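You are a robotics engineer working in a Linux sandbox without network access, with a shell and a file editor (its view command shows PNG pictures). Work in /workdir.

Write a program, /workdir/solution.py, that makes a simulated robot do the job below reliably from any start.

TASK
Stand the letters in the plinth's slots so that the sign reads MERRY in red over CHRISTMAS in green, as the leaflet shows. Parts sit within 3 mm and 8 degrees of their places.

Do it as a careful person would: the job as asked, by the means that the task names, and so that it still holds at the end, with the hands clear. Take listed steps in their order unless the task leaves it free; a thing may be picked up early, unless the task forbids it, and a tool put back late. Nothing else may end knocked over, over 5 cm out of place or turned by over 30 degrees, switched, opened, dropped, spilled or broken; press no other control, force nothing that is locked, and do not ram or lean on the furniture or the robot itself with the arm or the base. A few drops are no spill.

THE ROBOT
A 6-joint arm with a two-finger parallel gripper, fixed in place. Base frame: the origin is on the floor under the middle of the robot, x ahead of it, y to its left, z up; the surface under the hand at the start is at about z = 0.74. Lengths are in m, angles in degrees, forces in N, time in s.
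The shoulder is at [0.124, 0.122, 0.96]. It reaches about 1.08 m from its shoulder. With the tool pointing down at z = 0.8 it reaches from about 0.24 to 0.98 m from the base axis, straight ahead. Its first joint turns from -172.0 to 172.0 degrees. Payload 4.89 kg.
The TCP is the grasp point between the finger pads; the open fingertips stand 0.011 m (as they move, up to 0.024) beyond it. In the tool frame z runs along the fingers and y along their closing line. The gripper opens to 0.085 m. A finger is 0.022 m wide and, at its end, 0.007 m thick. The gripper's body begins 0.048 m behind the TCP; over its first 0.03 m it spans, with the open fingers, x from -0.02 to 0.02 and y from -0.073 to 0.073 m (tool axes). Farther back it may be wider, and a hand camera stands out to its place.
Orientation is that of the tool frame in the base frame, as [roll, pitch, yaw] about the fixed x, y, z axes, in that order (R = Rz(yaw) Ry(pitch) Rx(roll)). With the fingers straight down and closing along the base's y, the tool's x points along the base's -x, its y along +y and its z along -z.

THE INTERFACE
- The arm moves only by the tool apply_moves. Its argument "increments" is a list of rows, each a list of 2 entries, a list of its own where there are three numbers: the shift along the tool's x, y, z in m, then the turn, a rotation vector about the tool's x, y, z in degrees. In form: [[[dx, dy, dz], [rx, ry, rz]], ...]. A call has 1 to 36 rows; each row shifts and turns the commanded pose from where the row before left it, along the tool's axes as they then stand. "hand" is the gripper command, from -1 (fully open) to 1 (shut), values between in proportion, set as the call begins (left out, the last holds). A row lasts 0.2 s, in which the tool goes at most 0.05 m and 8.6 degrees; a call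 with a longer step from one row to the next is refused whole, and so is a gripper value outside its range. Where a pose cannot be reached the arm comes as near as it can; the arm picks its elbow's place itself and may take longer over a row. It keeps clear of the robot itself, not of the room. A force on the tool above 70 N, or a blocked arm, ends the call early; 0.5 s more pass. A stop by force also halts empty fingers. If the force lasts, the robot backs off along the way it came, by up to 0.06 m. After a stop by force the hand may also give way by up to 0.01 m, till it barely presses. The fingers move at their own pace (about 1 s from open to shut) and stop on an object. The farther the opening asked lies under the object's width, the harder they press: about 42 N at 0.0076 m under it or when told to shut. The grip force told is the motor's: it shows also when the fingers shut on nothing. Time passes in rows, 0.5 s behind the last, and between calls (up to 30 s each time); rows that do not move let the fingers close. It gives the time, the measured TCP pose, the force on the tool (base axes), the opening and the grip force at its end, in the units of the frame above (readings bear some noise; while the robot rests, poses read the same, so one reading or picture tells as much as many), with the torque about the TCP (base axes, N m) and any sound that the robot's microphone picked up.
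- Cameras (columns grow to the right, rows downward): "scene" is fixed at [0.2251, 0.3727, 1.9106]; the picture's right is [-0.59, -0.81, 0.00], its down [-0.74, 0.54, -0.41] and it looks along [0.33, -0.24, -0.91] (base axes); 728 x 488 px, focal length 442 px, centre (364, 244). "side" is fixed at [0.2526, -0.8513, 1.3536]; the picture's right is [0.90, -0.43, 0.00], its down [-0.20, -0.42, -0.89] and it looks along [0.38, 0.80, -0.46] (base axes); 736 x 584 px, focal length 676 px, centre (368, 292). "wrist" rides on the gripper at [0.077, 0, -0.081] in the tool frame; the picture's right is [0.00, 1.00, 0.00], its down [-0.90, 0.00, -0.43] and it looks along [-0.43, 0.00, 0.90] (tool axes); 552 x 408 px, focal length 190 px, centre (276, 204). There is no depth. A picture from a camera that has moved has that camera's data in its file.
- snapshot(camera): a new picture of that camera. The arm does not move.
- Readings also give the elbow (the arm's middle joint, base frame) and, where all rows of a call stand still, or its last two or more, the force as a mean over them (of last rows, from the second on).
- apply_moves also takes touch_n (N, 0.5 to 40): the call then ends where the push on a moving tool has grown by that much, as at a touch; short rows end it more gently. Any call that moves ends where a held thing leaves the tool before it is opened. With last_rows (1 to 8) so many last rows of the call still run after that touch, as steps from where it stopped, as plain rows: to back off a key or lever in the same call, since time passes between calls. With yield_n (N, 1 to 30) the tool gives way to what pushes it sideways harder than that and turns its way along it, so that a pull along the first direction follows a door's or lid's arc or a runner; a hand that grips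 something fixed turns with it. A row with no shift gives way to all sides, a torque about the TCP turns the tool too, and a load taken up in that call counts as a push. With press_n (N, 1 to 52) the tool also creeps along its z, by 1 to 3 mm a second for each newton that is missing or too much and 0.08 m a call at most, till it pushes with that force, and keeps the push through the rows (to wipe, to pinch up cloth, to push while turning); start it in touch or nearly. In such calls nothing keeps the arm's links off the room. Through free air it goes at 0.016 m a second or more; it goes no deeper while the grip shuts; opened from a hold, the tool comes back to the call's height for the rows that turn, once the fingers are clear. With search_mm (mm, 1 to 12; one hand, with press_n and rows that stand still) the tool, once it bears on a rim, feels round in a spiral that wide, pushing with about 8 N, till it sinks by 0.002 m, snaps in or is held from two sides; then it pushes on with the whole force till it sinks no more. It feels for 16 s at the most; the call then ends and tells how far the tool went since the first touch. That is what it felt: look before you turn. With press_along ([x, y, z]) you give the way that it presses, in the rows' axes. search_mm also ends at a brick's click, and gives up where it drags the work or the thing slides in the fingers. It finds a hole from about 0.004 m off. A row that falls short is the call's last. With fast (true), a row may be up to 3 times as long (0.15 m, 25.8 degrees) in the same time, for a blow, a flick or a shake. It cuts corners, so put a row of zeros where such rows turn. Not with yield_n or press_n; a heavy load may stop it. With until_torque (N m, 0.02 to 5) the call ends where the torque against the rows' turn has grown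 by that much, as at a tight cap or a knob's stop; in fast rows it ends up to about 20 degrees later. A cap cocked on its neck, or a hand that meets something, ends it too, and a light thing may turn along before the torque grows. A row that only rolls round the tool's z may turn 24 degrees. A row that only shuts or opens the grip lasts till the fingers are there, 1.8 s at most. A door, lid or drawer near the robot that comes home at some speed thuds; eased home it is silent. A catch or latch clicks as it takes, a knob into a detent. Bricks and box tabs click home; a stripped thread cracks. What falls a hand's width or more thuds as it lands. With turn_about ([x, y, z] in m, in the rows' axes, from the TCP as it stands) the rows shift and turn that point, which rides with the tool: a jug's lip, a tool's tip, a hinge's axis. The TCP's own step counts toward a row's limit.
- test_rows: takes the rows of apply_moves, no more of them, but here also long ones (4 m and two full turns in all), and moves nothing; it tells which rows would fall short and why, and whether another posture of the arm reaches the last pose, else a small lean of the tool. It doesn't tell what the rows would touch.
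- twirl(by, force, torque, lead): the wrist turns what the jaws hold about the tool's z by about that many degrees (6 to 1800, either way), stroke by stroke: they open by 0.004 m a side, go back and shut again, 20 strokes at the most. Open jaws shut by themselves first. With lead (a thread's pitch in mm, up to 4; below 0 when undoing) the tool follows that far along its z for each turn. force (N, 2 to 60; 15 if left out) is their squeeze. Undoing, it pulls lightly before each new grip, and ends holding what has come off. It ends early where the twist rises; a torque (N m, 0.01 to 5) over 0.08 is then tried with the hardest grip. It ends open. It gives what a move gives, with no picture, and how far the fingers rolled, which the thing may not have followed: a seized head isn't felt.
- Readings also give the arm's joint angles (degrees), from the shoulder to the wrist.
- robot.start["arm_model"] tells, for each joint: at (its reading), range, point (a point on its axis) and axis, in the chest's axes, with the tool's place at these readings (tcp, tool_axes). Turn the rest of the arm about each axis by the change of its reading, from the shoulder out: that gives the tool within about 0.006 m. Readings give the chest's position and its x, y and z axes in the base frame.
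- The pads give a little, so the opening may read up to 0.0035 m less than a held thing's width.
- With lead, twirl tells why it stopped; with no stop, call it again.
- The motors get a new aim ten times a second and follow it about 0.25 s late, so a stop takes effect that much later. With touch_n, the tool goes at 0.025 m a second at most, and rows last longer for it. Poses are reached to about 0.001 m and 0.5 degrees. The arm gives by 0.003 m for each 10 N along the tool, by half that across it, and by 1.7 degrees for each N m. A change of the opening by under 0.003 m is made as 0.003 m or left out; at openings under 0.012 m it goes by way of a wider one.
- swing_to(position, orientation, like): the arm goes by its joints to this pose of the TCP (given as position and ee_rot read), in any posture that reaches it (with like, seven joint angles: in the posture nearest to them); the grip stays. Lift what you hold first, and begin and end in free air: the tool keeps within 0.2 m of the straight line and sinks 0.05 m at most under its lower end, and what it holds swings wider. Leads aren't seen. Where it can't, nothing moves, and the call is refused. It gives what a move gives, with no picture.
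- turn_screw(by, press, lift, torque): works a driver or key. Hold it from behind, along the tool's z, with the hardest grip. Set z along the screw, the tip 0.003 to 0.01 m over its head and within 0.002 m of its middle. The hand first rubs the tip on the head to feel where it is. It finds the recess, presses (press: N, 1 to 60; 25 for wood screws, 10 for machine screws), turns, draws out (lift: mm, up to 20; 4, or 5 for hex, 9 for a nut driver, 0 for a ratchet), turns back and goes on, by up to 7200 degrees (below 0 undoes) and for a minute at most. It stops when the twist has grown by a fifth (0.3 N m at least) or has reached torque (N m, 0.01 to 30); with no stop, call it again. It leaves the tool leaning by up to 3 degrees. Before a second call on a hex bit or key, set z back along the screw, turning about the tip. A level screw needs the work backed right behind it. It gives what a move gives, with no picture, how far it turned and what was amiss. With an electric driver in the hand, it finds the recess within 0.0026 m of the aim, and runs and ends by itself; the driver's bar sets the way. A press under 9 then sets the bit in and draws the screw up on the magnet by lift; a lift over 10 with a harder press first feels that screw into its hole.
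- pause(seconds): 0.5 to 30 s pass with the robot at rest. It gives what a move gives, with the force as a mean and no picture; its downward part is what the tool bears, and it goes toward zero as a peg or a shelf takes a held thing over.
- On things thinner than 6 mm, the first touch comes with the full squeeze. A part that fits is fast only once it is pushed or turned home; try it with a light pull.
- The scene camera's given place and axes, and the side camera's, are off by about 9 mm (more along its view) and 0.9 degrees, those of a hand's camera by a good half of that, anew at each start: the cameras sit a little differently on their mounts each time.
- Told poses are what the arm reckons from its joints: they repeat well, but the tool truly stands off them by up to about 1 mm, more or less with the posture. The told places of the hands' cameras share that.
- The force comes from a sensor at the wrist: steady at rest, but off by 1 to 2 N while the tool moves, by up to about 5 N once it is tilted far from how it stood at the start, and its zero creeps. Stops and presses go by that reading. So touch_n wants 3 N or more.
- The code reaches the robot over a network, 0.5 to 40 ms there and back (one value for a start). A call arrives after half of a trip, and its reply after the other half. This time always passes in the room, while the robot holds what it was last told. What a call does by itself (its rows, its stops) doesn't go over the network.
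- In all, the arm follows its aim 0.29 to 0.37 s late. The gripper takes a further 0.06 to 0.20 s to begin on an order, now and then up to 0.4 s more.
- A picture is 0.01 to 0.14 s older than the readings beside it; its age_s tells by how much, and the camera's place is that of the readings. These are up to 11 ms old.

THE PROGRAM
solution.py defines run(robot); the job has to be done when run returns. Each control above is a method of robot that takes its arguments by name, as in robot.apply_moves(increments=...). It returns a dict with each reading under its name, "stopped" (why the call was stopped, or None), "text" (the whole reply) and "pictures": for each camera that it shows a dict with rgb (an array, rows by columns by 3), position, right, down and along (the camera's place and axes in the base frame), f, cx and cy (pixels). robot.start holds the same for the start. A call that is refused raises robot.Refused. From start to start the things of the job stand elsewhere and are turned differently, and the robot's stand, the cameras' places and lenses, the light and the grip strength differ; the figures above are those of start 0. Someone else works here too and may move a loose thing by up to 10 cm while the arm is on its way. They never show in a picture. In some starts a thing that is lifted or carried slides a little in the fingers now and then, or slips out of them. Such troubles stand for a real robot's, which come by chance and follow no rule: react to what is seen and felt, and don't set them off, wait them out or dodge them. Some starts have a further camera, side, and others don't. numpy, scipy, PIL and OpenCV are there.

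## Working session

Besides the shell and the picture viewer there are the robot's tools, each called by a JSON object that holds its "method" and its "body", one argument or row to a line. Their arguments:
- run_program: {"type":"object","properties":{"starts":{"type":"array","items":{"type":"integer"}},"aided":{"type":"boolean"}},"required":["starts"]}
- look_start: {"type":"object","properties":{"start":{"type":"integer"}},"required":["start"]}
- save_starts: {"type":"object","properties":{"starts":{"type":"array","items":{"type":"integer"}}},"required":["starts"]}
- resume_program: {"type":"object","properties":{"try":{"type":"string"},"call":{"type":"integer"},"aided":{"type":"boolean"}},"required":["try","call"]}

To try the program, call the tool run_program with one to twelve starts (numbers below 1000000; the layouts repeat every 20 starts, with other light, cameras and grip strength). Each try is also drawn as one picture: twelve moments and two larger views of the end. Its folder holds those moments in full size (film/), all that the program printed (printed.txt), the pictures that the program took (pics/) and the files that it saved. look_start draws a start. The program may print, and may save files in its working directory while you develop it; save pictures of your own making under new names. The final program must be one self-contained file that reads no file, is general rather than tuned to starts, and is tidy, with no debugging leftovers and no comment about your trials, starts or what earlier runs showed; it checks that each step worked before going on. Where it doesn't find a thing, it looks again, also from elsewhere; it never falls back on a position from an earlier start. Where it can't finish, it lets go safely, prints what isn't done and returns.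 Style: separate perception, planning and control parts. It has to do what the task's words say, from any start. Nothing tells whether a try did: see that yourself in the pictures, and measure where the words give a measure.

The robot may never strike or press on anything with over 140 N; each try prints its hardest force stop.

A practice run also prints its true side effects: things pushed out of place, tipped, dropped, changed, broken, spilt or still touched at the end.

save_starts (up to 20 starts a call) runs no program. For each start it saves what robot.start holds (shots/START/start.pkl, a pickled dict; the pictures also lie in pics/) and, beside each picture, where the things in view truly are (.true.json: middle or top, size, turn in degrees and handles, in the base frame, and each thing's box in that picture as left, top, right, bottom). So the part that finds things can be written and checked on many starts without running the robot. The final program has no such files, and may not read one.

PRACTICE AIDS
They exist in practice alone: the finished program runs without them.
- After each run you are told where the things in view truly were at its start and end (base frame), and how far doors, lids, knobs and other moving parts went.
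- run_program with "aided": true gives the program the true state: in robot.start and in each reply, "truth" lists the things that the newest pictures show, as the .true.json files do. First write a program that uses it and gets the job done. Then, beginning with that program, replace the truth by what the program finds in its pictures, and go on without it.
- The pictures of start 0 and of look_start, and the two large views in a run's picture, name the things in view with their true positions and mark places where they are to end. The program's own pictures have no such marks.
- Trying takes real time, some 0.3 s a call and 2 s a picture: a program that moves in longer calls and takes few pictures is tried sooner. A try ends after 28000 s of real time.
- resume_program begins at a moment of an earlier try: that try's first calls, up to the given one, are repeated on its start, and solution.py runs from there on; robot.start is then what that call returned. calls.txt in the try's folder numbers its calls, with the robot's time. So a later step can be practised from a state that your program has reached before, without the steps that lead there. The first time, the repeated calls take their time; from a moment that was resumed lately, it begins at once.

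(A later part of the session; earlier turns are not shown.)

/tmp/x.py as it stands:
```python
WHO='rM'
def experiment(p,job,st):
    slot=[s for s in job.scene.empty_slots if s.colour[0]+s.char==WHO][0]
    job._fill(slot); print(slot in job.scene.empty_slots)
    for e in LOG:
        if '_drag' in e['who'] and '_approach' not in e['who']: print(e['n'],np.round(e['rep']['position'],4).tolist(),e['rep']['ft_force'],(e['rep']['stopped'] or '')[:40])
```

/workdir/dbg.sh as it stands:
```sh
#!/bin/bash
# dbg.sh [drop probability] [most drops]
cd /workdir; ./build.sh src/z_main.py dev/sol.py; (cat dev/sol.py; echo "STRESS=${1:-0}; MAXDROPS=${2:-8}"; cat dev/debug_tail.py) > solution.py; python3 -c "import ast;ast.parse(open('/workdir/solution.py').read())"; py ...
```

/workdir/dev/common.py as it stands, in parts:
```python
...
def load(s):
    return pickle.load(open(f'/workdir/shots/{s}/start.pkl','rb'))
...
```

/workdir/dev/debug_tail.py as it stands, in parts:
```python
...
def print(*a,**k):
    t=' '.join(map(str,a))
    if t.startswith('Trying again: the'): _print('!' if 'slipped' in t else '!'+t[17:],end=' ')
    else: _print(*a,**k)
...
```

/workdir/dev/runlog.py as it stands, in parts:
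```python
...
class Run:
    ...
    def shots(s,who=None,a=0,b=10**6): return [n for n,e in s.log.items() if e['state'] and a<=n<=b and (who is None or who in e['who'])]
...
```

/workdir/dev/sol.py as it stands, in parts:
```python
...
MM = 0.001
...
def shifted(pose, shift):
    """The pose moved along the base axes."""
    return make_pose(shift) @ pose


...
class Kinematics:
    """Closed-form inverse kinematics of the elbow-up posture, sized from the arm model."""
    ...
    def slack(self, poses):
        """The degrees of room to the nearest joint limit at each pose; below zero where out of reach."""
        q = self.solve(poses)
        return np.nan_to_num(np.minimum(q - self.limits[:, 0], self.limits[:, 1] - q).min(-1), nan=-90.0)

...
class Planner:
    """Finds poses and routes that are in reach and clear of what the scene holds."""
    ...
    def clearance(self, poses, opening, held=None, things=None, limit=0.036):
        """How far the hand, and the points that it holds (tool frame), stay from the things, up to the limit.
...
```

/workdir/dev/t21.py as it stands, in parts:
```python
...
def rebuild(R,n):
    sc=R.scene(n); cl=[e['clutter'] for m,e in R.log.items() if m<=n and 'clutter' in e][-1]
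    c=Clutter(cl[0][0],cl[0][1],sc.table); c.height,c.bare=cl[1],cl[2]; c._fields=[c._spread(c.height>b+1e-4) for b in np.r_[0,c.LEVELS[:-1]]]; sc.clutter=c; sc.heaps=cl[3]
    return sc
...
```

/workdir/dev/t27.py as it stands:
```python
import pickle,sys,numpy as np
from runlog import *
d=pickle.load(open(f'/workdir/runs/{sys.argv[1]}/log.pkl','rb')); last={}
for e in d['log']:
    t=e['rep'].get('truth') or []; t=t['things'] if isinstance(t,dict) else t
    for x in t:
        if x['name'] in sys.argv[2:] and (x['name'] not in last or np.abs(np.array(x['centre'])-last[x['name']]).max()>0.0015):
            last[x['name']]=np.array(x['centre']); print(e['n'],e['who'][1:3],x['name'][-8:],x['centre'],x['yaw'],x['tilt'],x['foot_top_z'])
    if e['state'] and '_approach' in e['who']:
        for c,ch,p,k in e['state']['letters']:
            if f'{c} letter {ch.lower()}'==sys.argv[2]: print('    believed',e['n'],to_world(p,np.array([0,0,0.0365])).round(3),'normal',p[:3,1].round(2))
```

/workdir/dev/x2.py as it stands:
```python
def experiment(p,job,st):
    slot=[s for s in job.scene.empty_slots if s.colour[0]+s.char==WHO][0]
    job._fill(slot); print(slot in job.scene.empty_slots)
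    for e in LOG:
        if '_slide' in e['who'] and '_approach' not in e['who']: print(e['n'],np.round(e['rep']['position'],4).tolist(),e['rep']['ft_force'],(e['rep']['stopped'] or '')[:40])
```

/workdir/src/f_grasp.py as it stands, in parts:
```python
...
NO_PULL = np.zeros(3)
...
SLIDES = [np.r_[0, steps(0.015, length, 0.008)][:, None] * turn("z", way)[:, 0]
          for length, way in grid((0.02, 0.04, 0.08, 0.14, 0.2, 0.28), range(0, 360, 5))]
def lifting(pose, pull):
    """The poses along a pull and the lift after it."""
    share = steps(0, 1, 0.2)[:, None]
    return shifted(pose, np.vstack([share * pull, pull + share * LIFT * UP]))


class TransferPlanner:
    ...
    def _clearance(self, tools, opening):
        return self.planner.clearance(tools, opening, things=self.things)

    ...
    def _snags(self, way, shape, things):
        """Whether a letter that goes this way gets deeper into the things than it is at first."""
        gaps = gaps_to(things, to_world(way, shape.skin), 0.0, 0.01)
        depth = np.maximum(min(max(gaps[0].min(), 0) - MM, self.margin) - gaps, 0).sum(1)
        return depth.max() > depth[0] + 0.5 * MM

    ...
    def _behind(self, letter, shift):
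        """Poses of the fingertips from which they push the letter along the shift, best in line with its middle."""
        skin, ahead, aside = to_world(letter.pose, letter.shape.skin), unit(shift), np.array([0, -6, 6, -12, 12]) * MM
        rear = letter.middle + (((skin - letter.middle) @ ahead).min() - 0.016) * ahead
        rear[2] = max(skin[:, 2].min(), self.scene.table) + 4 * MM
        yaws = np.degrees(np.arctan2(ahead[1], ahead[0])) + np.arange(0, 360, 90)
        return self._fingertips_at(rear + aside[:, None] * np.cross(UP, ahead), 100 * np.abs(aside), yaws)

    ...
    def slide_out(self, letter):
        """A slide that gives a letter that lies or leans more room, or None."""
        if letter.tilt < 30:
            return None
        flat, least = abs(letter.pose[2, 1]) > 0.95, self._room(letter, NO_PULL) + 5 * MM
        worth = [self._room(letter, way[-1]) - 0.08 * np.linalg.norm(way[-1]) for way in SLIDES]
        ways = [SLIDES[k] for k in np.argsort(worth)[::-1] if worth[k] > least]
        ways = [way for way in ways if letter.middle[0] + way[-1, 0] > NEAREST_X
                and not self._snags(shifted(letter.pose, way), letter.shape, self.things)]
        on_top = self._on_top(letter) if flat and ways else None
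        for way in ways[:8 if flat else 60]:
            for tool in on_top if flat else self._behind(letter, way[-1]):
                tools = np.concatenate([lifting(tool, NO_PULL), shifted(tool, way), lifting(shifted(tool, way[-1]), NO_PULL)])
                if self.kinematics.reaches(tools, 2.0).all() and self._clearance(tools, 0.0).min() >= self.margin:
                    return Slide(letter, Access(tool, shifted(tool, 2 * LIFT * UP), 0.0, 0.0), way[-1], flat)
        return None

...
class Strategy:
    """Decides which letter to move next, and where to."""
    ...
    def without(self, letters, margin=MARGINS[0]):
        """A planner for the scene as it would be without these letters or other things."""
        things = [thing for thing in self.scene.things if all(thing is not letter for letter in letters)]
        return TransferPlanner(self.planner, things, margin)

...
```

View /workdir/viz/a.png

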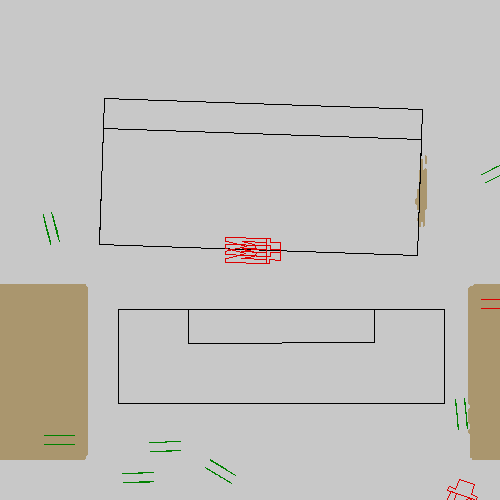

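```bash
cd /workdir/dev && export OMP_NUM_THREADS=1 OPENBLAS_NUM_THREADS=1; sed -i 's/for way in ways\[:8 if flat else 60\]:/for way in ways[:12] if flat else ways:/' ../src/f_grasp.py; cd ..; ./dbg.sh; cd dev; python3 t21.py 020_start56 115 rM 2>/dev/null | tr '\n' '|'; python3 t21.py 020_start56 197 rM 2>/dev/null | tr '\n' '|';  python3 -c "
from t21 import *
R=Run('020_start56'); sc=rebuild(R,R.shots(None,115)[0]); St=Strategy(Planner(Kinematics(R.start),sc)); L=[l for l in sc.letters if str(l)=='red M'][0]
T=St.without([L],0.5*MM)
for s in SLIDES:
  if np.linalg.norm(s[-1])>0.1 and not T._snags(shifted(L.pose,s),L.shape,T.things):
    for t in T._behind(L,s[-1])[:3]: print((s[-1,:2]*1000).round(),t[:3,3].round(3),t[:3,2].round(2),T.kinematics.slack(shifted(t,s)).min().round(),[round(float(T.planner.clearance(shifted(t,s),0.,things=[b]).min())*1000) for b in sc.blockers+sc.fixtures+[sc.clutter]],round(float(T._clearance(lifting(t,NO_PULL),0.).min())*1000,1))
" | tail -9
```

```text
[0.8738 0.1523 0.7584] 91.08797343407942|None 0|None 0|None 0|None 0|None 0|None 0|None 2|drag red M [ -17. -199.    0.] lean nan at [-2. 13. 90.] 4|None 4|red M>table E73 lean 7 pull [0. 0. 0.] cost 4.0 tilt 91 4|None 4|None 4|[0.8867 0.1792 0.7571] 88.71365607587872|None 0|None 0|None 0|None 0|None 0|None 0|None 2|None 3|None 3|None 3|None 3|None 3|[  0. 200.] [0.862 0.096 0.768] [ 0.  0. -1.] 38.0 [36, 22, 2, 1, 36, 36, 35, 36] 1.3
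[  0. 200.] [0.862 0.104 0.769] [-0.   -0.34 -0.94] 24.0 [36, 17, 3, 2, 36, 36, 36, 36] 1.7
[  0. 200.] [0.862 0.088 0.769] [ 0.    0.34 -0.94] 45.0 [36, 17, 3, 2, 36, 36, 34, 36] 1.5
[ -17. -199.] [0.866 0.203 0.768] [ 0.  0. -1.] 46.0 [36, 22, 2, 1, 36, 36, 35, 36] 1.0
[ -17. -199.] [0.867 0.211 0.769] [-0.03 -0.34 -0.94] 34.0 [36, 17, 2, 1, 36, 36, 32, 36] 1.3
[ -17. -199.] [0.866 0.195 0.769] [ 0.03  0.34 -0.94] 45.0 [36, 17, 2, 1, 36, 36, 36, 36] 1.5
[ -24. -279.] [0.866 0.203 0.768] [ 0.  0. -1.] 46.0 [33, 22, 2, 1, 36, 36, 35, 36] 1.0
[ -24. -279.] [0.867 0.211 0.769] [-0.03 -0.34 -0.94] 34.0 [34, 17, 2, 1, 36, 36, 32, 36] 1.3
[ -24. -279.] [0.866 0.195 0.769] [ 0.03  0.34 -0.94] 45.0 [30, 17, 2, 1, 36, 36, 36, 24] 1.5
```

```bash
cd /workdir/dev && export OMP_NUM_THREADS=1 OPENBLAS_NUM_THREADS=1; (echo "WHO='rM'"; cat x2.py) > /tmp/x.py; python3 -c "
from runlog import *
R=Run('020_start56'); print(R.shots('inspect',100,120))"; python3 mkresume.py 020_start56 115 /tmp/x.py
```

```text
[113, 115]
```

{"method": "resume_program", "body": {
  "try": "020_start56",
  "call": 115,
  "aided": true
}}

```text
start 56: the program ran to its end; ended at 336 s after 55 calls; force stops 0; side effects: none; picture: runs/022_start56/film.png
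truly, at the start (base frame, m): red letter m middle [0.557, 0.358, 0.776], turned 67.0 degrees; red letter e middle [0.883, -0.208, 0.776], turned 117.0 degrees; red letter r middle [0.534, -0.122, 0.746], turned -111.0 degrees; red letter r middle [0.684, -0.246, 0.782], turned -90.0 degrees; red letter y middle [1.005, -0.274, 0.776], turned 29.0 degrees; green letter c middle [0.615, 0.264, 0.776], turned -89.0 degrees; green letter h middle [0.565, 0.556, 0.776], turned 151.0 degrees; green letter r middle [0.549, -0.241, 0.776], turned 90.0 degrees; green letter i middle [0.978, -0.174, 0.776], turned -65.0 degrees; green letter s middle [0.904, 0.414, 0.776], turned -165.0 degrees; green letter t middle [0.651, 0.577, 0.776], turned 71.0 degrees; green letter m middle [0.582, 0.191, 0.776], turned -121.0 degrees; green letter a middle [0.658, -0.127, 0.776], turned 5.0 degrees; green letter s middle [0.574, 0.3, 0.776], turned -89.0 degrees; green letter n middle [0.624, 0.404, 0.782], turned -90.0 degrees; pale letter holder middle [0.714, 0.44, 0.75], turned -90.0 degrees
truly, at the end (base frame, m): red letter m middle [0.778, 0.268, 0.802], turned 78.0 degrees; red letter e middle [0.883, -0.208, 0.776], turned 117.0 degrees; red letter r middle [0.534, -0.122, 0.746], turned -111.0 degrees; red letter r middle [0.684, -0.246, 0.782], turned -90.0 degrees; red letter y middle [1.005, -0.274, 0.776], turned 29.0 degrees; green letter c middle [0.615, 0.264, 0.776], turned -89.0 degrees; green letter h middle [0.565, 0.556, 0.776], turned 151.0 degrees; green letter r middle [0.549, -0.241, 0.776], turned 90.0 degrees; green letter i middle [0.978, -0.174, 0.776], turned -65.0 degrees; green letter s middle [0.904, 0.414, 0.776], turned -165.0 degrees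; green letter t middle [0.651, 0.577, 0.776], turned 71.0 degrees; green letter m middle [0.582, 0.191, 0.776], turned -121.0 degrees; green letter a middle [0.658, -0.127, 0.776], turned 5.0 degrees; green letter s middle [0.574, 0.3, 0.776], turned -89.0 degrees; stepped sign plinth middle [0.733, 0.11, 0.781], turned -90.0 degrees; green letter n middle [0.624, 0.404, 0.782], turned -90.0 degrees
5 push red M [ -17. -199.]; ! red M is not where it was. 39 rM F31 d-3.2,7.9,1.4; False
8 [0.8652, 0.2034, 0.7675] [-0.1, -0.4, -0.2] 
9 [0.8498, 0.0239, 0.7684] [0.3, -0.1, -0.3] 
10 [0.8477, 0.0043, 0.7689] [0.3, 0.0, -0.7] 
11 [0.8476, 0.0044, 0.7986] [0.0, -0.5, -0.9] 
calls 55 cpu 10 t 335.6
```

```bash
cd /workdir/dev; export OMP_NUM_THREADS=1 OPENBLAS_NUM_THREADS=1; python3 t27.py 022_start56 "red letter m" leaflet; python3 -c "
import pickle,numpy as np
d=pickle.load(open('/workdir/runs/022_start56/log.pkl','rb'))
for e in d['log'][41:]:
    r=e['rep']
    if 'position' in r: print(e['n'],e['who'][1:3],r['position'],r['ee_rot'],r['ft_force'],r['gripper_width'],(r['stopped'] or '')[:50],r.get('the tool went since the first touch',''))
"
```

```text
1 ['set_opening', 'prepare'] letter m [0.874, 0.148, 0.759] 180.0 91 [0.739, 0.779]
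1 ['set_opening', 'prepare'] leaflet [0.973, 0.137, 0.873] -93.0 0 [0.74, 1.005]
    believed 7 [0.873 0.149 0.759] normal [-0.8   0.05  0.6 ]
9 ['follow', '_slide'] letter m [0.863, -0.02, 0.76] -91.0 91 [0.739, 0.78]
10 ['follow', '_slide'] letter m [0.862, -0.04, 0.76] -90.0 91 [0.739, 0.78]
    believed 42 [ 0.862 -0.039  0.76 ] normal [-1.   -0.01 -0.  ]
46 ['follow', '_lift'] letter m [0.862, -0.04, 0.79] -130.0 91 [0.769, 0.81]
47 ['follow', 'go'] letter m [0.774, 0.198, 0.93] -90.0 3 [0.892, 0.967]
49 ['follow', 'go'] letter m [0.775, 0.198, 0.875] -90.0 3 [0.837, 0.912]
51 ['follow', '_push_home'] letter m [0.775, 0.198, 0.858] -90.0 7 [0.819, 0.897]
52 ['press_down', '_push_home'] letter m [0.773, 0.204, 0.856] -87.0 24 [0.815, 0.898]
54 ['set_opening', '_release'] letter m [0.779, 0.268, 0.802] 78.0 180 [0.766, 0.839]
43 ['follow', '_take'] [0.862, -0.0251, 0.7927] [179.8, 31.0, 90.3] [-1.0, -0.6, -0.3] 0.0189  
44 ['set_opening', '_take'] [0.862, -0.0251, 0.7928] [179.8, 31.0, 90.3] [-1.0, -0.5, -0.3] 0.0119  
45 ['set_opening', '_take'] [0.862, -0.0251, 0.7928] [179.8, 31.0, 90.3] [-0.9, -0.6, 0.1] 0.0119  
46 ['follow', '_lift'] [0.8617, -0.025, 0.8229] [179.8, 31.0, 90.3] [-0.9, -0.7, -1.2] 0.0119  
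47 ['follow', 'go'] [0.7743, 0.2365, 0.9431] [-180.0, -60.0, -90.2] [-2.4, -1.2, -0.7] 0.0119  
49 ['follow', 'go'] [0.7747, 0.2361, 0.888] [-179.9, -60.0, -90.4] [-2.9, -0.3, -0.4] 0.0119  
51 ['follow', '_push_home'] [0.7747, 0.237, 0.8693] [179.9, -60.6, -89.7] [-2.2, -0.7, -0.2] 0.0119 stopped in row 16: the force on the tool changed b 
52 ['press_down', '_push_home'] [0.7708, 0.2438, 0.859] [-180.0, -68.5, -87.4] [-2.5, -0.6, 0.3] 0.0119 stopped in row 5: it sank and bears again, or is h [-0.0031, 0.0069, -0.0105]
53 ['relax', '_push_home'] [0.7708, 0.2439, 0.8589] [-180.0, -68.5, -87.4] [-3.2, -1.2, -0.2] 0.0119  
54 ['set_opening', '_release'] [0.7708, 0.2439, 0.859] [-180.0, -68.5, -87.5] [-3.0, -1.1, -0.4] 0.0297  
55 ['follow', '_release'] [0.7709, 0.2624, 0.8898] [-179.9, -59.7, -90.0] [-2.5, -0.9, -1.2] 0.0297  
```

```bash
cd /workdir; ls; ls src dev; wc -l src/*.py; cat build.sh dbg.sh
```

```text
build.sh
dbg.sh
dev
pics
runs
shots
solution.py
src
start0
viz
dev:
bias.py
cache
cal0.npy
cal0.py
cal14.npy
cal14.py
clut.py
col0.py
colstat.py
colstat2.py
common.py
debug_tail.py
e.py
e1.py
e2.py
e3.py
e4.py
e5.py
ed.py
gather.py
gather_main.py
glyph.py
glyph2.py
good_018.py
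grip0.py
mkresume.py
o1.txt
o2.txt
patchview.py
rect.py
rect0.py
runlog.py
sol.py
survey.py
t1.py
t10.py
t11.py
t12.py
t13.py
t14.py
t15.py
t16.py
t17.py
t18.py
t19.py
t2.py
t20.py
t21.py
t22.py
t23.py
t24.py
t25.py
t26.py
t27.py
t3.py
t4.py
t5.py
t6.py
t7.py
t8.py
t9.py
t_kin.py
x1.py
x2.py

src:
a_head.py
b_parts.py
c_view.py
d1_letters.py
d2_scene.py
e_plan.py
f_grasp.py
g_arm.py
h1_lookout.py
h2_handler.py
z_main.py
   132 src/a_head.py
   281 src/b_parts.py
   308 src/c_view.py
   311 src/d1_letters.py
   279 src/d2_scene.py
   248 src/e_plan.py
   434 src/f_grasp.py
   113 src/g_arm.py
   105 src/h1_lookout.py
   181 src/h2_handler.py
    85 src/z_main.py
  2477 total
#!/bin/bash
# build.sh [main file] [output]
cd /workdir; cat $(ls src/[a-h]*.py) ${1:-src/z_main.py} > ${2:-solution.py}
#!/bin/bash
# dbg.sh [drop probability] [most drops]
cd /workdir; ./build.sh src/z_main.py dev/sol.py; (cat dev/sol.py; echo "STRESS=${1:-0}; MAXDROPS=${2:-8}"; cat dev/debug_tail.py) > solution.py; python3 -c "import ast;ast.parse(open('/workdir/solution.py').read())"; python3 -m pyflakes dev/sol.py 2>/dev/null
```

```bash
cd /workdir; cat src/a_head.py src/b_parts.py
```

```text
"""Stands the letters of a MERRY CHRISTMAS sign in the slots of its plinth.

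The hand camera surveys the table and is calibrated on the plinth's slots. Each letter is found by
fitting its shape to the pictures, taken by its faces and pushed home, in the leaflet's order.
A letter that lies down or is awkward to reach is first stood up on a free spot.
"""

import itertools
from collections import Counter
from contextlib import suppress
from dataclasses import dataclass, replace
from functools import cached_property, lru_cache

import cv2
import numpy as np
from scipy import ndimage
from scipy.optimize import least_squares, linear_sum_assignment
from scipy.spatial import ConvexHull
from scipy.spatial.transform import Rotation

# ======================================================================================
# Geometry
# ======================================================================================

MM = 0.001
UP = np.array([0.0, 0.0, 1.0])
TOOL_DOWN = np.diag([-1.0, 1.0, -1.0])


def dot(a, b):
    return (a * b).sum(-1)


def unit(v):
    return v / np.maximum(np.linalg.norm(v, axis=-1, keepdims=True), 1e-12)


def turn(axis, degrees):
    return Rotation.from_euler(axis, degrees, degrees=True).as_matrix()


def make_pose(position=(0, 0, 0), rotation=np.eye(3)):
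    position, rotation = np.asarray(position, float), np.asarray(rotation, float)
    pose = np.zeros(np.broadcast_shapes(position.shape[:-1], rotation.shape[:-2]) + (4, 4))
    pose[..., :3, :3], pose[..., :3, 3], pose[..., 3, 3] = rotation, position, 1.0
    return pose


def twist_pose(twist):
    """The pose given by a shift and a rotation vector in radians."""
    return make_pose(twist[:3], Rotation.from_rotvec(twist[3:]).as_matrix())


def inverse(pose):
    return np.linalg.inv(pose)


def shifted(pose, shift):
    """The pose moved along the base axes."""
    return make_pose(shift) @ pose


def to_world(pose, points):
    return points @ np.swapaxes(pose[..., :3, :3], -1, -2) + (pose[:3, 3] if pose.ndim == 2 else pose[..., None, :3, 3])


def to_local(pose, points):
    return (points - pose[:3, 3]) @ pose[:3, :3]


def angle_between(a, b):
    """The angle in degrees between the orientations of poses."""
    trace = (a[..., :3, :3] * b[..., :3, :3]).sum((-1, -2))
    return np.degrees(np.arccos(np.clip((trace - 1) / 2, -1, 1)))


def distance_between(a, b):
    return np.linalg.norm(a[..., :3, 3] - b[..., :3, 3], axis=-1)


def heading(pose):
    return np.degrees(np.arctan2(pose[1, 0], pose[0, 0]))


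def grid(*axes):
    """All combinations of the values along the axes, one a row."""
    return np.stack(np.meshgrid(*axes, indexing="ij"), -1).reshape(-1, len(axes)).astype(float)


def steps(low, high, step):
    """Evenly spaced values from low to high, at most a step apart."""
    return np.linspace(low, high, int(np.ceil((high - low) / step - 1e-9)) + 1)


@dataclass
class Box:
    pose: np.ndarray
    half: np.ndarray

    @staticmethod
    def between(frame, low, high):
        low, high = np.array(low, float), np.array(high, float)
        return Box(frame @ make_pose((low + high) / 2), (high - low) / 2)

    @property
    def corners(self):
        return to_world(self.pose, grid(*[(-h, h) for h in self.half]))

    def distance(self, points):
        out = np.abs(to_local(self.pose, points)) - self.half
        return np.linalg.norm(np.maximum(out, 0), axis=-1) + np.minimum(out.max(-1), 0)

    def _crossing(self, eye, rays):
        """How far along each ray it enters the box, and whether it meets the box at all."""
        origin, rays = to_local(self.pose, eye), rays @ self.pose[:3, :3] + 1e-12
        near, far = -np.inf, np.inf
        for k in range(3):
            a, b = (-self.half[k] - origin[k]) / rays[..., k], (self.half[k] - origin[k]) / rays[..., k]
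            near, far = np.maximum(near, np.minimum(a, b)), np.minimum(far, np.maximum(a, b))
        return near, (near < far) & (far > 0)

    def hides(self, eye, points):
        """Whether the box lies between the eye and each point."""
        near, meets = self._crossing(eye, points - eye)
        return meets & (near < 1)

    def entry_height(self, eye, rays):
        """The height at which each ray meets the box, or -1."""
        near, meets = self._crossing(eye, rays)
        return np.where(meets, eye[2] + near * rays[..., 2], -1.0)


# ======================================================================================
# The shapes of the parts and of the hand
# ======================================================================================

# A letter's frame: x along the reading direction, y from its front to its back, z up from the tenon's end.
LETTER_HEIGHT = 73 * MM
THICKNESS = 12 * MM
TENON = 14 * MM
BAR_TOP = 19 * MM
BAR_HALF = 20 * MM
TENON_HALF = 11 * MM
STROKE = 8 * MM
LETTER_MIDDLE = np.array([0.0, 0.0, 40 * MM])
ABOUT_FACE = make_pose(rotation=turn("z", 180))

# The sign's rows, each with its place in the plinth's frame: x to the back, z up from the table.
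ROWS = (("red", "MERRY", 40 * MM, 82 * MM), ("green", "CHRISTMAS", -36 * MM, 26 * MM))
SPARES = (("red", "O"), ("green", "N"))
SLOT_PITCH = 46 * MM
SLOT_HALF = np.array([6.3 * MM, 11.2 * MM])
PLINTH_BLOCKS = (((-0.062, -0.215, 0.0), (0.062, 0.215, 0.026)), ((0.018, -0.123, 0.0), (0.062, 0.123, 0.082)))
HOLDER_HEIGHT = 20 * MM

# The leaflet's frame lies in the middle of its lower edge, with x to the back.
LEAFLET_HALF = 0.21
LEAFLET_HEIGHT = 0.265
LEAFLET_RUN = 0.15
LEAFLET_DEPTH = 0.193
TABLE_GUESS = 0.74


@dataclass(frozen=True)
class Slot:
    colour: str
    char: str
    middle: tuple

    def __str__(self):
        return f"{self.colour} {self.char}"

    def seat(self, plinth):
        """The pose of a letter that is home in this slot."""
        return plinth @ make_pose(np.array(self.middle) - TENON * UP, turn("z", -90))

    def seats(self, plinth):
        """The poses in which the letter reads rightly in this slot."""
        return [self.seat(plinth)] + [self.seat(plinth) @ ABOUT_FACE] * (self.char in MIRROR_SAME)


SLOTS = [Slot(colour, char, (x, (len(word) // 2 - i) * SLOT_PITCH, z))
         for colour, word, x, z in ROWS for i, char in enumerate(word)]
INVENTORY = [(slot.colour, slot.char) for slot in SLOTS] + list(SPARES)
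ALPHABETS = {colour: sorted({char for paint, char in INVENTORY if paint == colour}) for colour, *_ in ROWS}


def plinth_boxes(plinth):
    return [Box.between(plinth, low, high) for low, high in PLINTH_BLOCKS]


def leaflet_boxes(leaflet):
    lean = np.degrees(np.arctan2(LEAFLET_RUN, LEAFLET_HEIGHT))
    board = leaflet @ make_pose(rotation=turn("y", lean))
    return [Box.between(board, (0, -LEAFLET_HALF, 0), (0.004, LEAFLET_HALF, np.hypot(LEAFLET_RUN, LEAFLET_HEIGHT))),
            Box.between(leaflet, (0, -LEAFLET_HALF, 0), (LEAFLET_DEPTH, LEAFLET_HALF, 0.003))]


def arc(x, z, rx, rz, first, last):
    angles = np.radians(np.linspace(first, last, int(abs(last - first) / 10) + 2))
    return list(zip(x + rx * np.cos(angles), z + rz * np.sin(angles)))


# The centre lines of the strokes, in mm.
STROKES = {
    "A": [[(-16.1, 17.4), (0.3, 72.5)], [(16.1, 17.4), (-0.3, 72.5)], [(-10, 35), (10, 35)]],
    "C": [arc(1.3, 46, 14.5, 23, 36, 324)],
    "E": [[(-10.8, 19), (-10.8, 73)], [(-11, 69), (16, 69)], [(-11, 46), (10.5, 46)], [(-11, 23), (16, 23)]],
    "H": [[(-12.3, 19), (-12.3, 73)], [(12.3, 19), (12.3, 73)], [(-12, 46), (12, 46)]],
    "I": [[(0, 19), (0, 73)]],
    "M": [[(-15, 19), (-15, 73)], [(15, 19), (15, 73)], [(-15, 71.5), (0.9, 33.2)], [(15, 71.5), (-0.9, 33.2)]],
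    "N": [[(-12.3, 19), (-12.3, 73)], [(12.3, 19), (12.3, 73)], [(-12, 71), (12, 21)]],
    "O": [arc(0, 46, 14, 23, 0, 370)],
    "R": [[(-11.5, 19), (-11.5, 73)], [(-11.5, 69)] + arc(0, 57, 12, 12, 90, -90) + [(-11.5, 45)],
          [(1.5, 44.5), (13.7, 19)]],
    "S": [arc(0.3, 57.5, 12.2, 11.5, 15, 270) + arc(0, 34.5, 12.2, 11.5, 90, -160)[1:]],
    "T": [[(0, 19), (0, 70)], [(-17.5, 69), (17.5, 69)]],
    "Y": [[(0, 19), (0, 46)], [(0, 44.5), (-15.5, 72.5)], [(0, 44.5), (15.5, 72.5)]],
}
MIRROR_SAME = "AHIMOTY"


BASE_OUTLINE = np.array([(-TENON_HALF, 0), (TENON_HALF, 0), (TENON_HALF, TENON), (BAR_HALF, TENON), (BAR_HALF, BAR_TOP),
                         (-BAR_HALF, BAR_TOP), (-BAR_HALF, TENON), (-TENON_HALF, TENON)])


def on_layers(flat, layers=(-THICKNESS / 2, THICKNESS / 2)):
    """Points (x, z) of a letter's plane, repeated at each of these y."""
    return np.vstack([np.insert(flat, 1, y, axis=1) for y in layers])


def along_outlines(outlines, step):
    """Evenly spaced points on closed outlines, with the direction at each."""
    points, along = [], []
    for outline in outlines:
        closed = np.vstack([outline, outline[:1]])
        run = np.r_[0, np.cumsum(np.linalg.norm(np.diff(closed, axis=0), axis=1))]
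        at = np.arange(step / 2, run[-1], step)
        points.append(np.stack([np.interp(at, run, closed[:, k]) for k in (0, 1)], 1))
        along.append(unit(np.diff(closed, axis=0))[np.searchsorted(run, at) - 1])
    return np.vstack(points), np.vstack(along)


def prism_edges(outlines):
    """Points and directions along every edge of a prism that can show as its contour."""
    flat, along = along_outlines(outlines, 2.5 * MM)
    across = on_layers(np.vstack(outlines), (-3.5 * MM, 0.0, 3.5 * MM))
    return (np.vstack([on_layers(flat), across]),
            np.vstack([on_layers(along, (0.0, 0.0)), np.tile([0.0, 1.0, 0.0], (len(across), 1))]))


class Shape:
    """The outline of a letter, as distance fields and as points on its edges."""

    CELL = 0.25 * MM
    ORIGIN = np.array([-32 * MM, -12 * MM])
    SIZE = (388, 257)

    def __init__(self, char):
        paint = self._draw(STROKES[char])
        wood = cv2.fillPoly(np.zeros_like(paint), [np.round(self._cells(BASE_OUTLINE)).astype(np.int32)], 1)
        self.paint_field, self.solid_field = self._field(paint), self._field(paint | wood)
        found, _ = cv2.findContours(paint, cv2.RETR_LIST, cv2.CHAIN_APPROX_NONE)
        self.outlines = [cv2.approxPolyDP(c, 1.1, True)[:, 0] * self.CELL + self.ORIGIN for c in found if len(c) > 40]
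        self.paint_edges, self.wood_edges = prism_edges(self.outlines), prism_edges([BASE_OUTLINE])
        flat = grid(steps(-20 * MM, 20 * MM, 3 * MM), steps(BAR_TOP + MM, LETTER_HEIGHT - MM, 3 * MM))
        self.core = on_layers(flat[self.flat_distance(flat, self.paint_field) < 0], (-3 * MM, 3 * MM))

    def _cells(self, points):
        return (points - self.ORIGIN) / self.CELL

    def _draw(self, strokes):
        mask = np.zeros(self.SIZE, np.uint8)
        for stroke in strokes:
            line = np.array(stroke, float) * MM
            along = unit(np.diff(line, axis=0))
            side = unit(np.vstack([along[:1], along]) + np.vstack([along, along[-1:]]))[:, ::-1] * [1, -1]
            left, right = line + side * (STROKE - self.CELL) / 2, line - side * (STROKE - self.CELL) / 2
            for i in range(len(line) - 1):
                quad = self._cells(np.array([left[i], left[i + 1], right[i + 1], right[i]]))
                cv2.fillPoly(mask, [np.round(quad * 16).astype(np.int32)], 1, shift=4)
        height = np.arange(self.SIZE[0]) * self.CELL + self.ORIGIN[1]
        mask[(height < BAR_TOP - 1e-6) | (height > LETTER_HEIGHT + 1e-6)] = 0
        return mask

    def _field(self, mask):
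        return (ndimage.distance_transform_edt(mask == 0) - ndimage.distance_transform_edt(mask)) * self.CELL

    def flat_distance(self, points, field):
        """The distance of points (x, z) in the letter's plane from the outline; below zero inside."""
        cells = self._cells(points)
        inside = np.clip(np.round(cells), 0, [self.SIZE[1] - 1, self.SIZE[0] - 1]).astype(int)
        beyond = np.abs(cells - inside).max(-1)
        return field[inside[..., 1], inside[..., 0]] + beyond * (beyond > 0.5) * self.CELL

    def distance(self, points):
        flat = self.flat_distance(points[..., ::2], self.solid_field)
        off = np.abs(points[..., 1]) - THICKNESS / 2
        return np.hypot(np.maximum(flat, 0), np.maximum(off, 0)) + np.minimum(np.maximum(flat, off), 0)

    @cached_property
    def face(self):
        """Points that fill the letter's middle plane."""
        flat = grid(steps(-BAR_HALF, BAR_HALF, 2 * MM), steps(0, LETTER_HEIGHT, 2 * MM))
        return on_layers(flat[self.flat_distance(flat, self.solid_field) < -0.5 * MM], (0.0,))

    @cached_property
    def skin(self):
        """Points that cover the whole letter, for tests of contact."""
        flat = np.vstack([BASE_OUTLINE, *self.outlines, along_outlines(self.outlines + [BASE_OUTLINE], 7 * MM)[0]])
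        return on_layers(flat[np.unique(np.round(flat / (4 * MM)), axis=0, return_index=True)[1]])

    @cached_property
    def rests(self):
        """The orientations, but for a turn about the vertical, in which it stands, lies flat or lies on an edge."""
        flat = np.vstack([BASE_OUTLINE, *self.outlines])
        hull = ConvexHull(flat)
        rolls = [np.degrees(np.arctan2(normal[0], -normal[1])) for normal, (a, b) in zip(hull.equations, hull.simplices)
                 if np.linalg.norm(flat[a] - flat[b]) > 24 * MM]
        return [np.eye(3), turn("x", 90), turn("x", -90)] + [turn("y", roll) for roll in rolls]


@lru_cache(None)
def shape_of(char):
    return Shape(char)


@dataclass(eq=False)
class Letter:
    colour: str
    char: str
    pose: np.ndarray
    slot: Slot = None  # that it is home in
    views: tuple = ()  # that show it in this pose
    staged: bool = False  # whether it has been put on a free spot

    def __str__(self):
        return f"{self.colour} {self.char}"

    @property
    def shape(self):
        return shape_of(self.char)

    @property
    def middle(self):
        return to_world(self.pose, LETTER_MIDDLE)

    @property
    def corners(self):
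        return to_world(self.pose, grid((-BAR_HALF, BAR_HALF), (-THICKNESS / 2, THICKNESS / 2), (0, LETTER_HEIGHT)))

    @property
    def tilt(self):
        return np.degrees(np.arccos(np.clip(self.pose[2, 2], -1, 1)))

    def distance(self, points):
        return self.shape.distance(to_local(self.pose, points))

    def is_near(self, pose, shift, angle):
        return (np.linalg.norm(to_world(pose, LETTER_MIDDLE) - self.middle) < shift
                and angle_between(pose, self.pose) < angle)


class Hand:
    """The gripper at one opening, as balls in the tool frame."""

    PAD_HALF = 11 * MM
    PAD_LENGTH = 37.5 * MM
    PAD_THICKNESS = 7 * MM
    MAX_OPENING = 85 * MM

    def __init__(self, opening):
        h = opening / MM / 2
        swing = np.arcsin((h - 5.6) / 57.5)
        knuckle = -78.1 + 57.5 * np.cos(swing)
        tip = knuckle + 44.9
        crank = np.radians(33.5) - swing
        crank = (30.6 + 31.7 * np.cos(crank), -84 + 31.7 * np.sin(crank))
        outer = (h + 25, tip - 48.4)
        # Bars from one point (y, z) to another, with their radius and half their extent along x, in mm.
        bars = [((h + 3.5, tip - 3.5), (h + 3.5, tip - 35), 3.5, 11), ((h + 1, tip - 1), (h + 6, tip - 1), 1, 11),
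                ((h + 10, tip - 9.5), (h + 10, tip - 38), 3.5, 8), ((h + 7.6, knuckle), outer, 6.5, 14),
                ((13.2, -78), (h + 7.6, knuckle), 6.5, 19.5), (outer, crank, 6.5, 16.5), ((30.6, -84), crank, 8, 8),
                ((0, -62), (27, -80), 14, 15)]
        balls = [(0, 0, z, 40) for z in (-125, -160, -200)] + [(81, 0, -98, 22), (55, 0, -115, 14), (-41, 0, -100, 25)]
        self.prisms = []
        for (a, b, radius, half), side in itertools.product(bars, (-1, 1)):
            pitch = max(1.7 * radius, 5.0)
            line = np.linspace(a, b, int(np.ceil(np.linalg.norm(np.subtract(a, b)) / pitch)) + 1)
            across = steps(radius - half, half - radius, pitch if radius > 1 else 2 * half)
            balls += [(x, side * y, z, radius) for y, z in line for x in across]
            ring = radius * np.exp(2j * np.pi * np.arange(8) / 8) * 1.2
            self.prisms.append(np.array([(x, side * (y + r.real), z + r.imag)
                                         for y, z in (a, b) for r in ring for x in (-half, half)]) * MM)
        self.prisms.append(grid((-20, 20), (-25, 25), (-48, -85)) * MM)
        balls = np.array(balls, float) * MM
        self.centres, self.radii = balls[:, :3], balls[:, 3]
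        self.is_pad = (np.abs(balls[:, 1]) - self.radii < opening / 2 + 0.1 * MM) & (balls[:, 2] > (tip - 38) * MM)
        self.tip = tip * MM

    def lowest(self, pose):
        return (to_world(pose, self.centres)[..., 2] - self.radii).min(-1)


@lru_cache(None)
def _hand_at(millimetres):
    return Hand(millimetres * MM)


def hand_at(opening):
    return _hand_at(int(round(np.clip(opening, 0, Hand.MAX_OPENING) / MM)))
```

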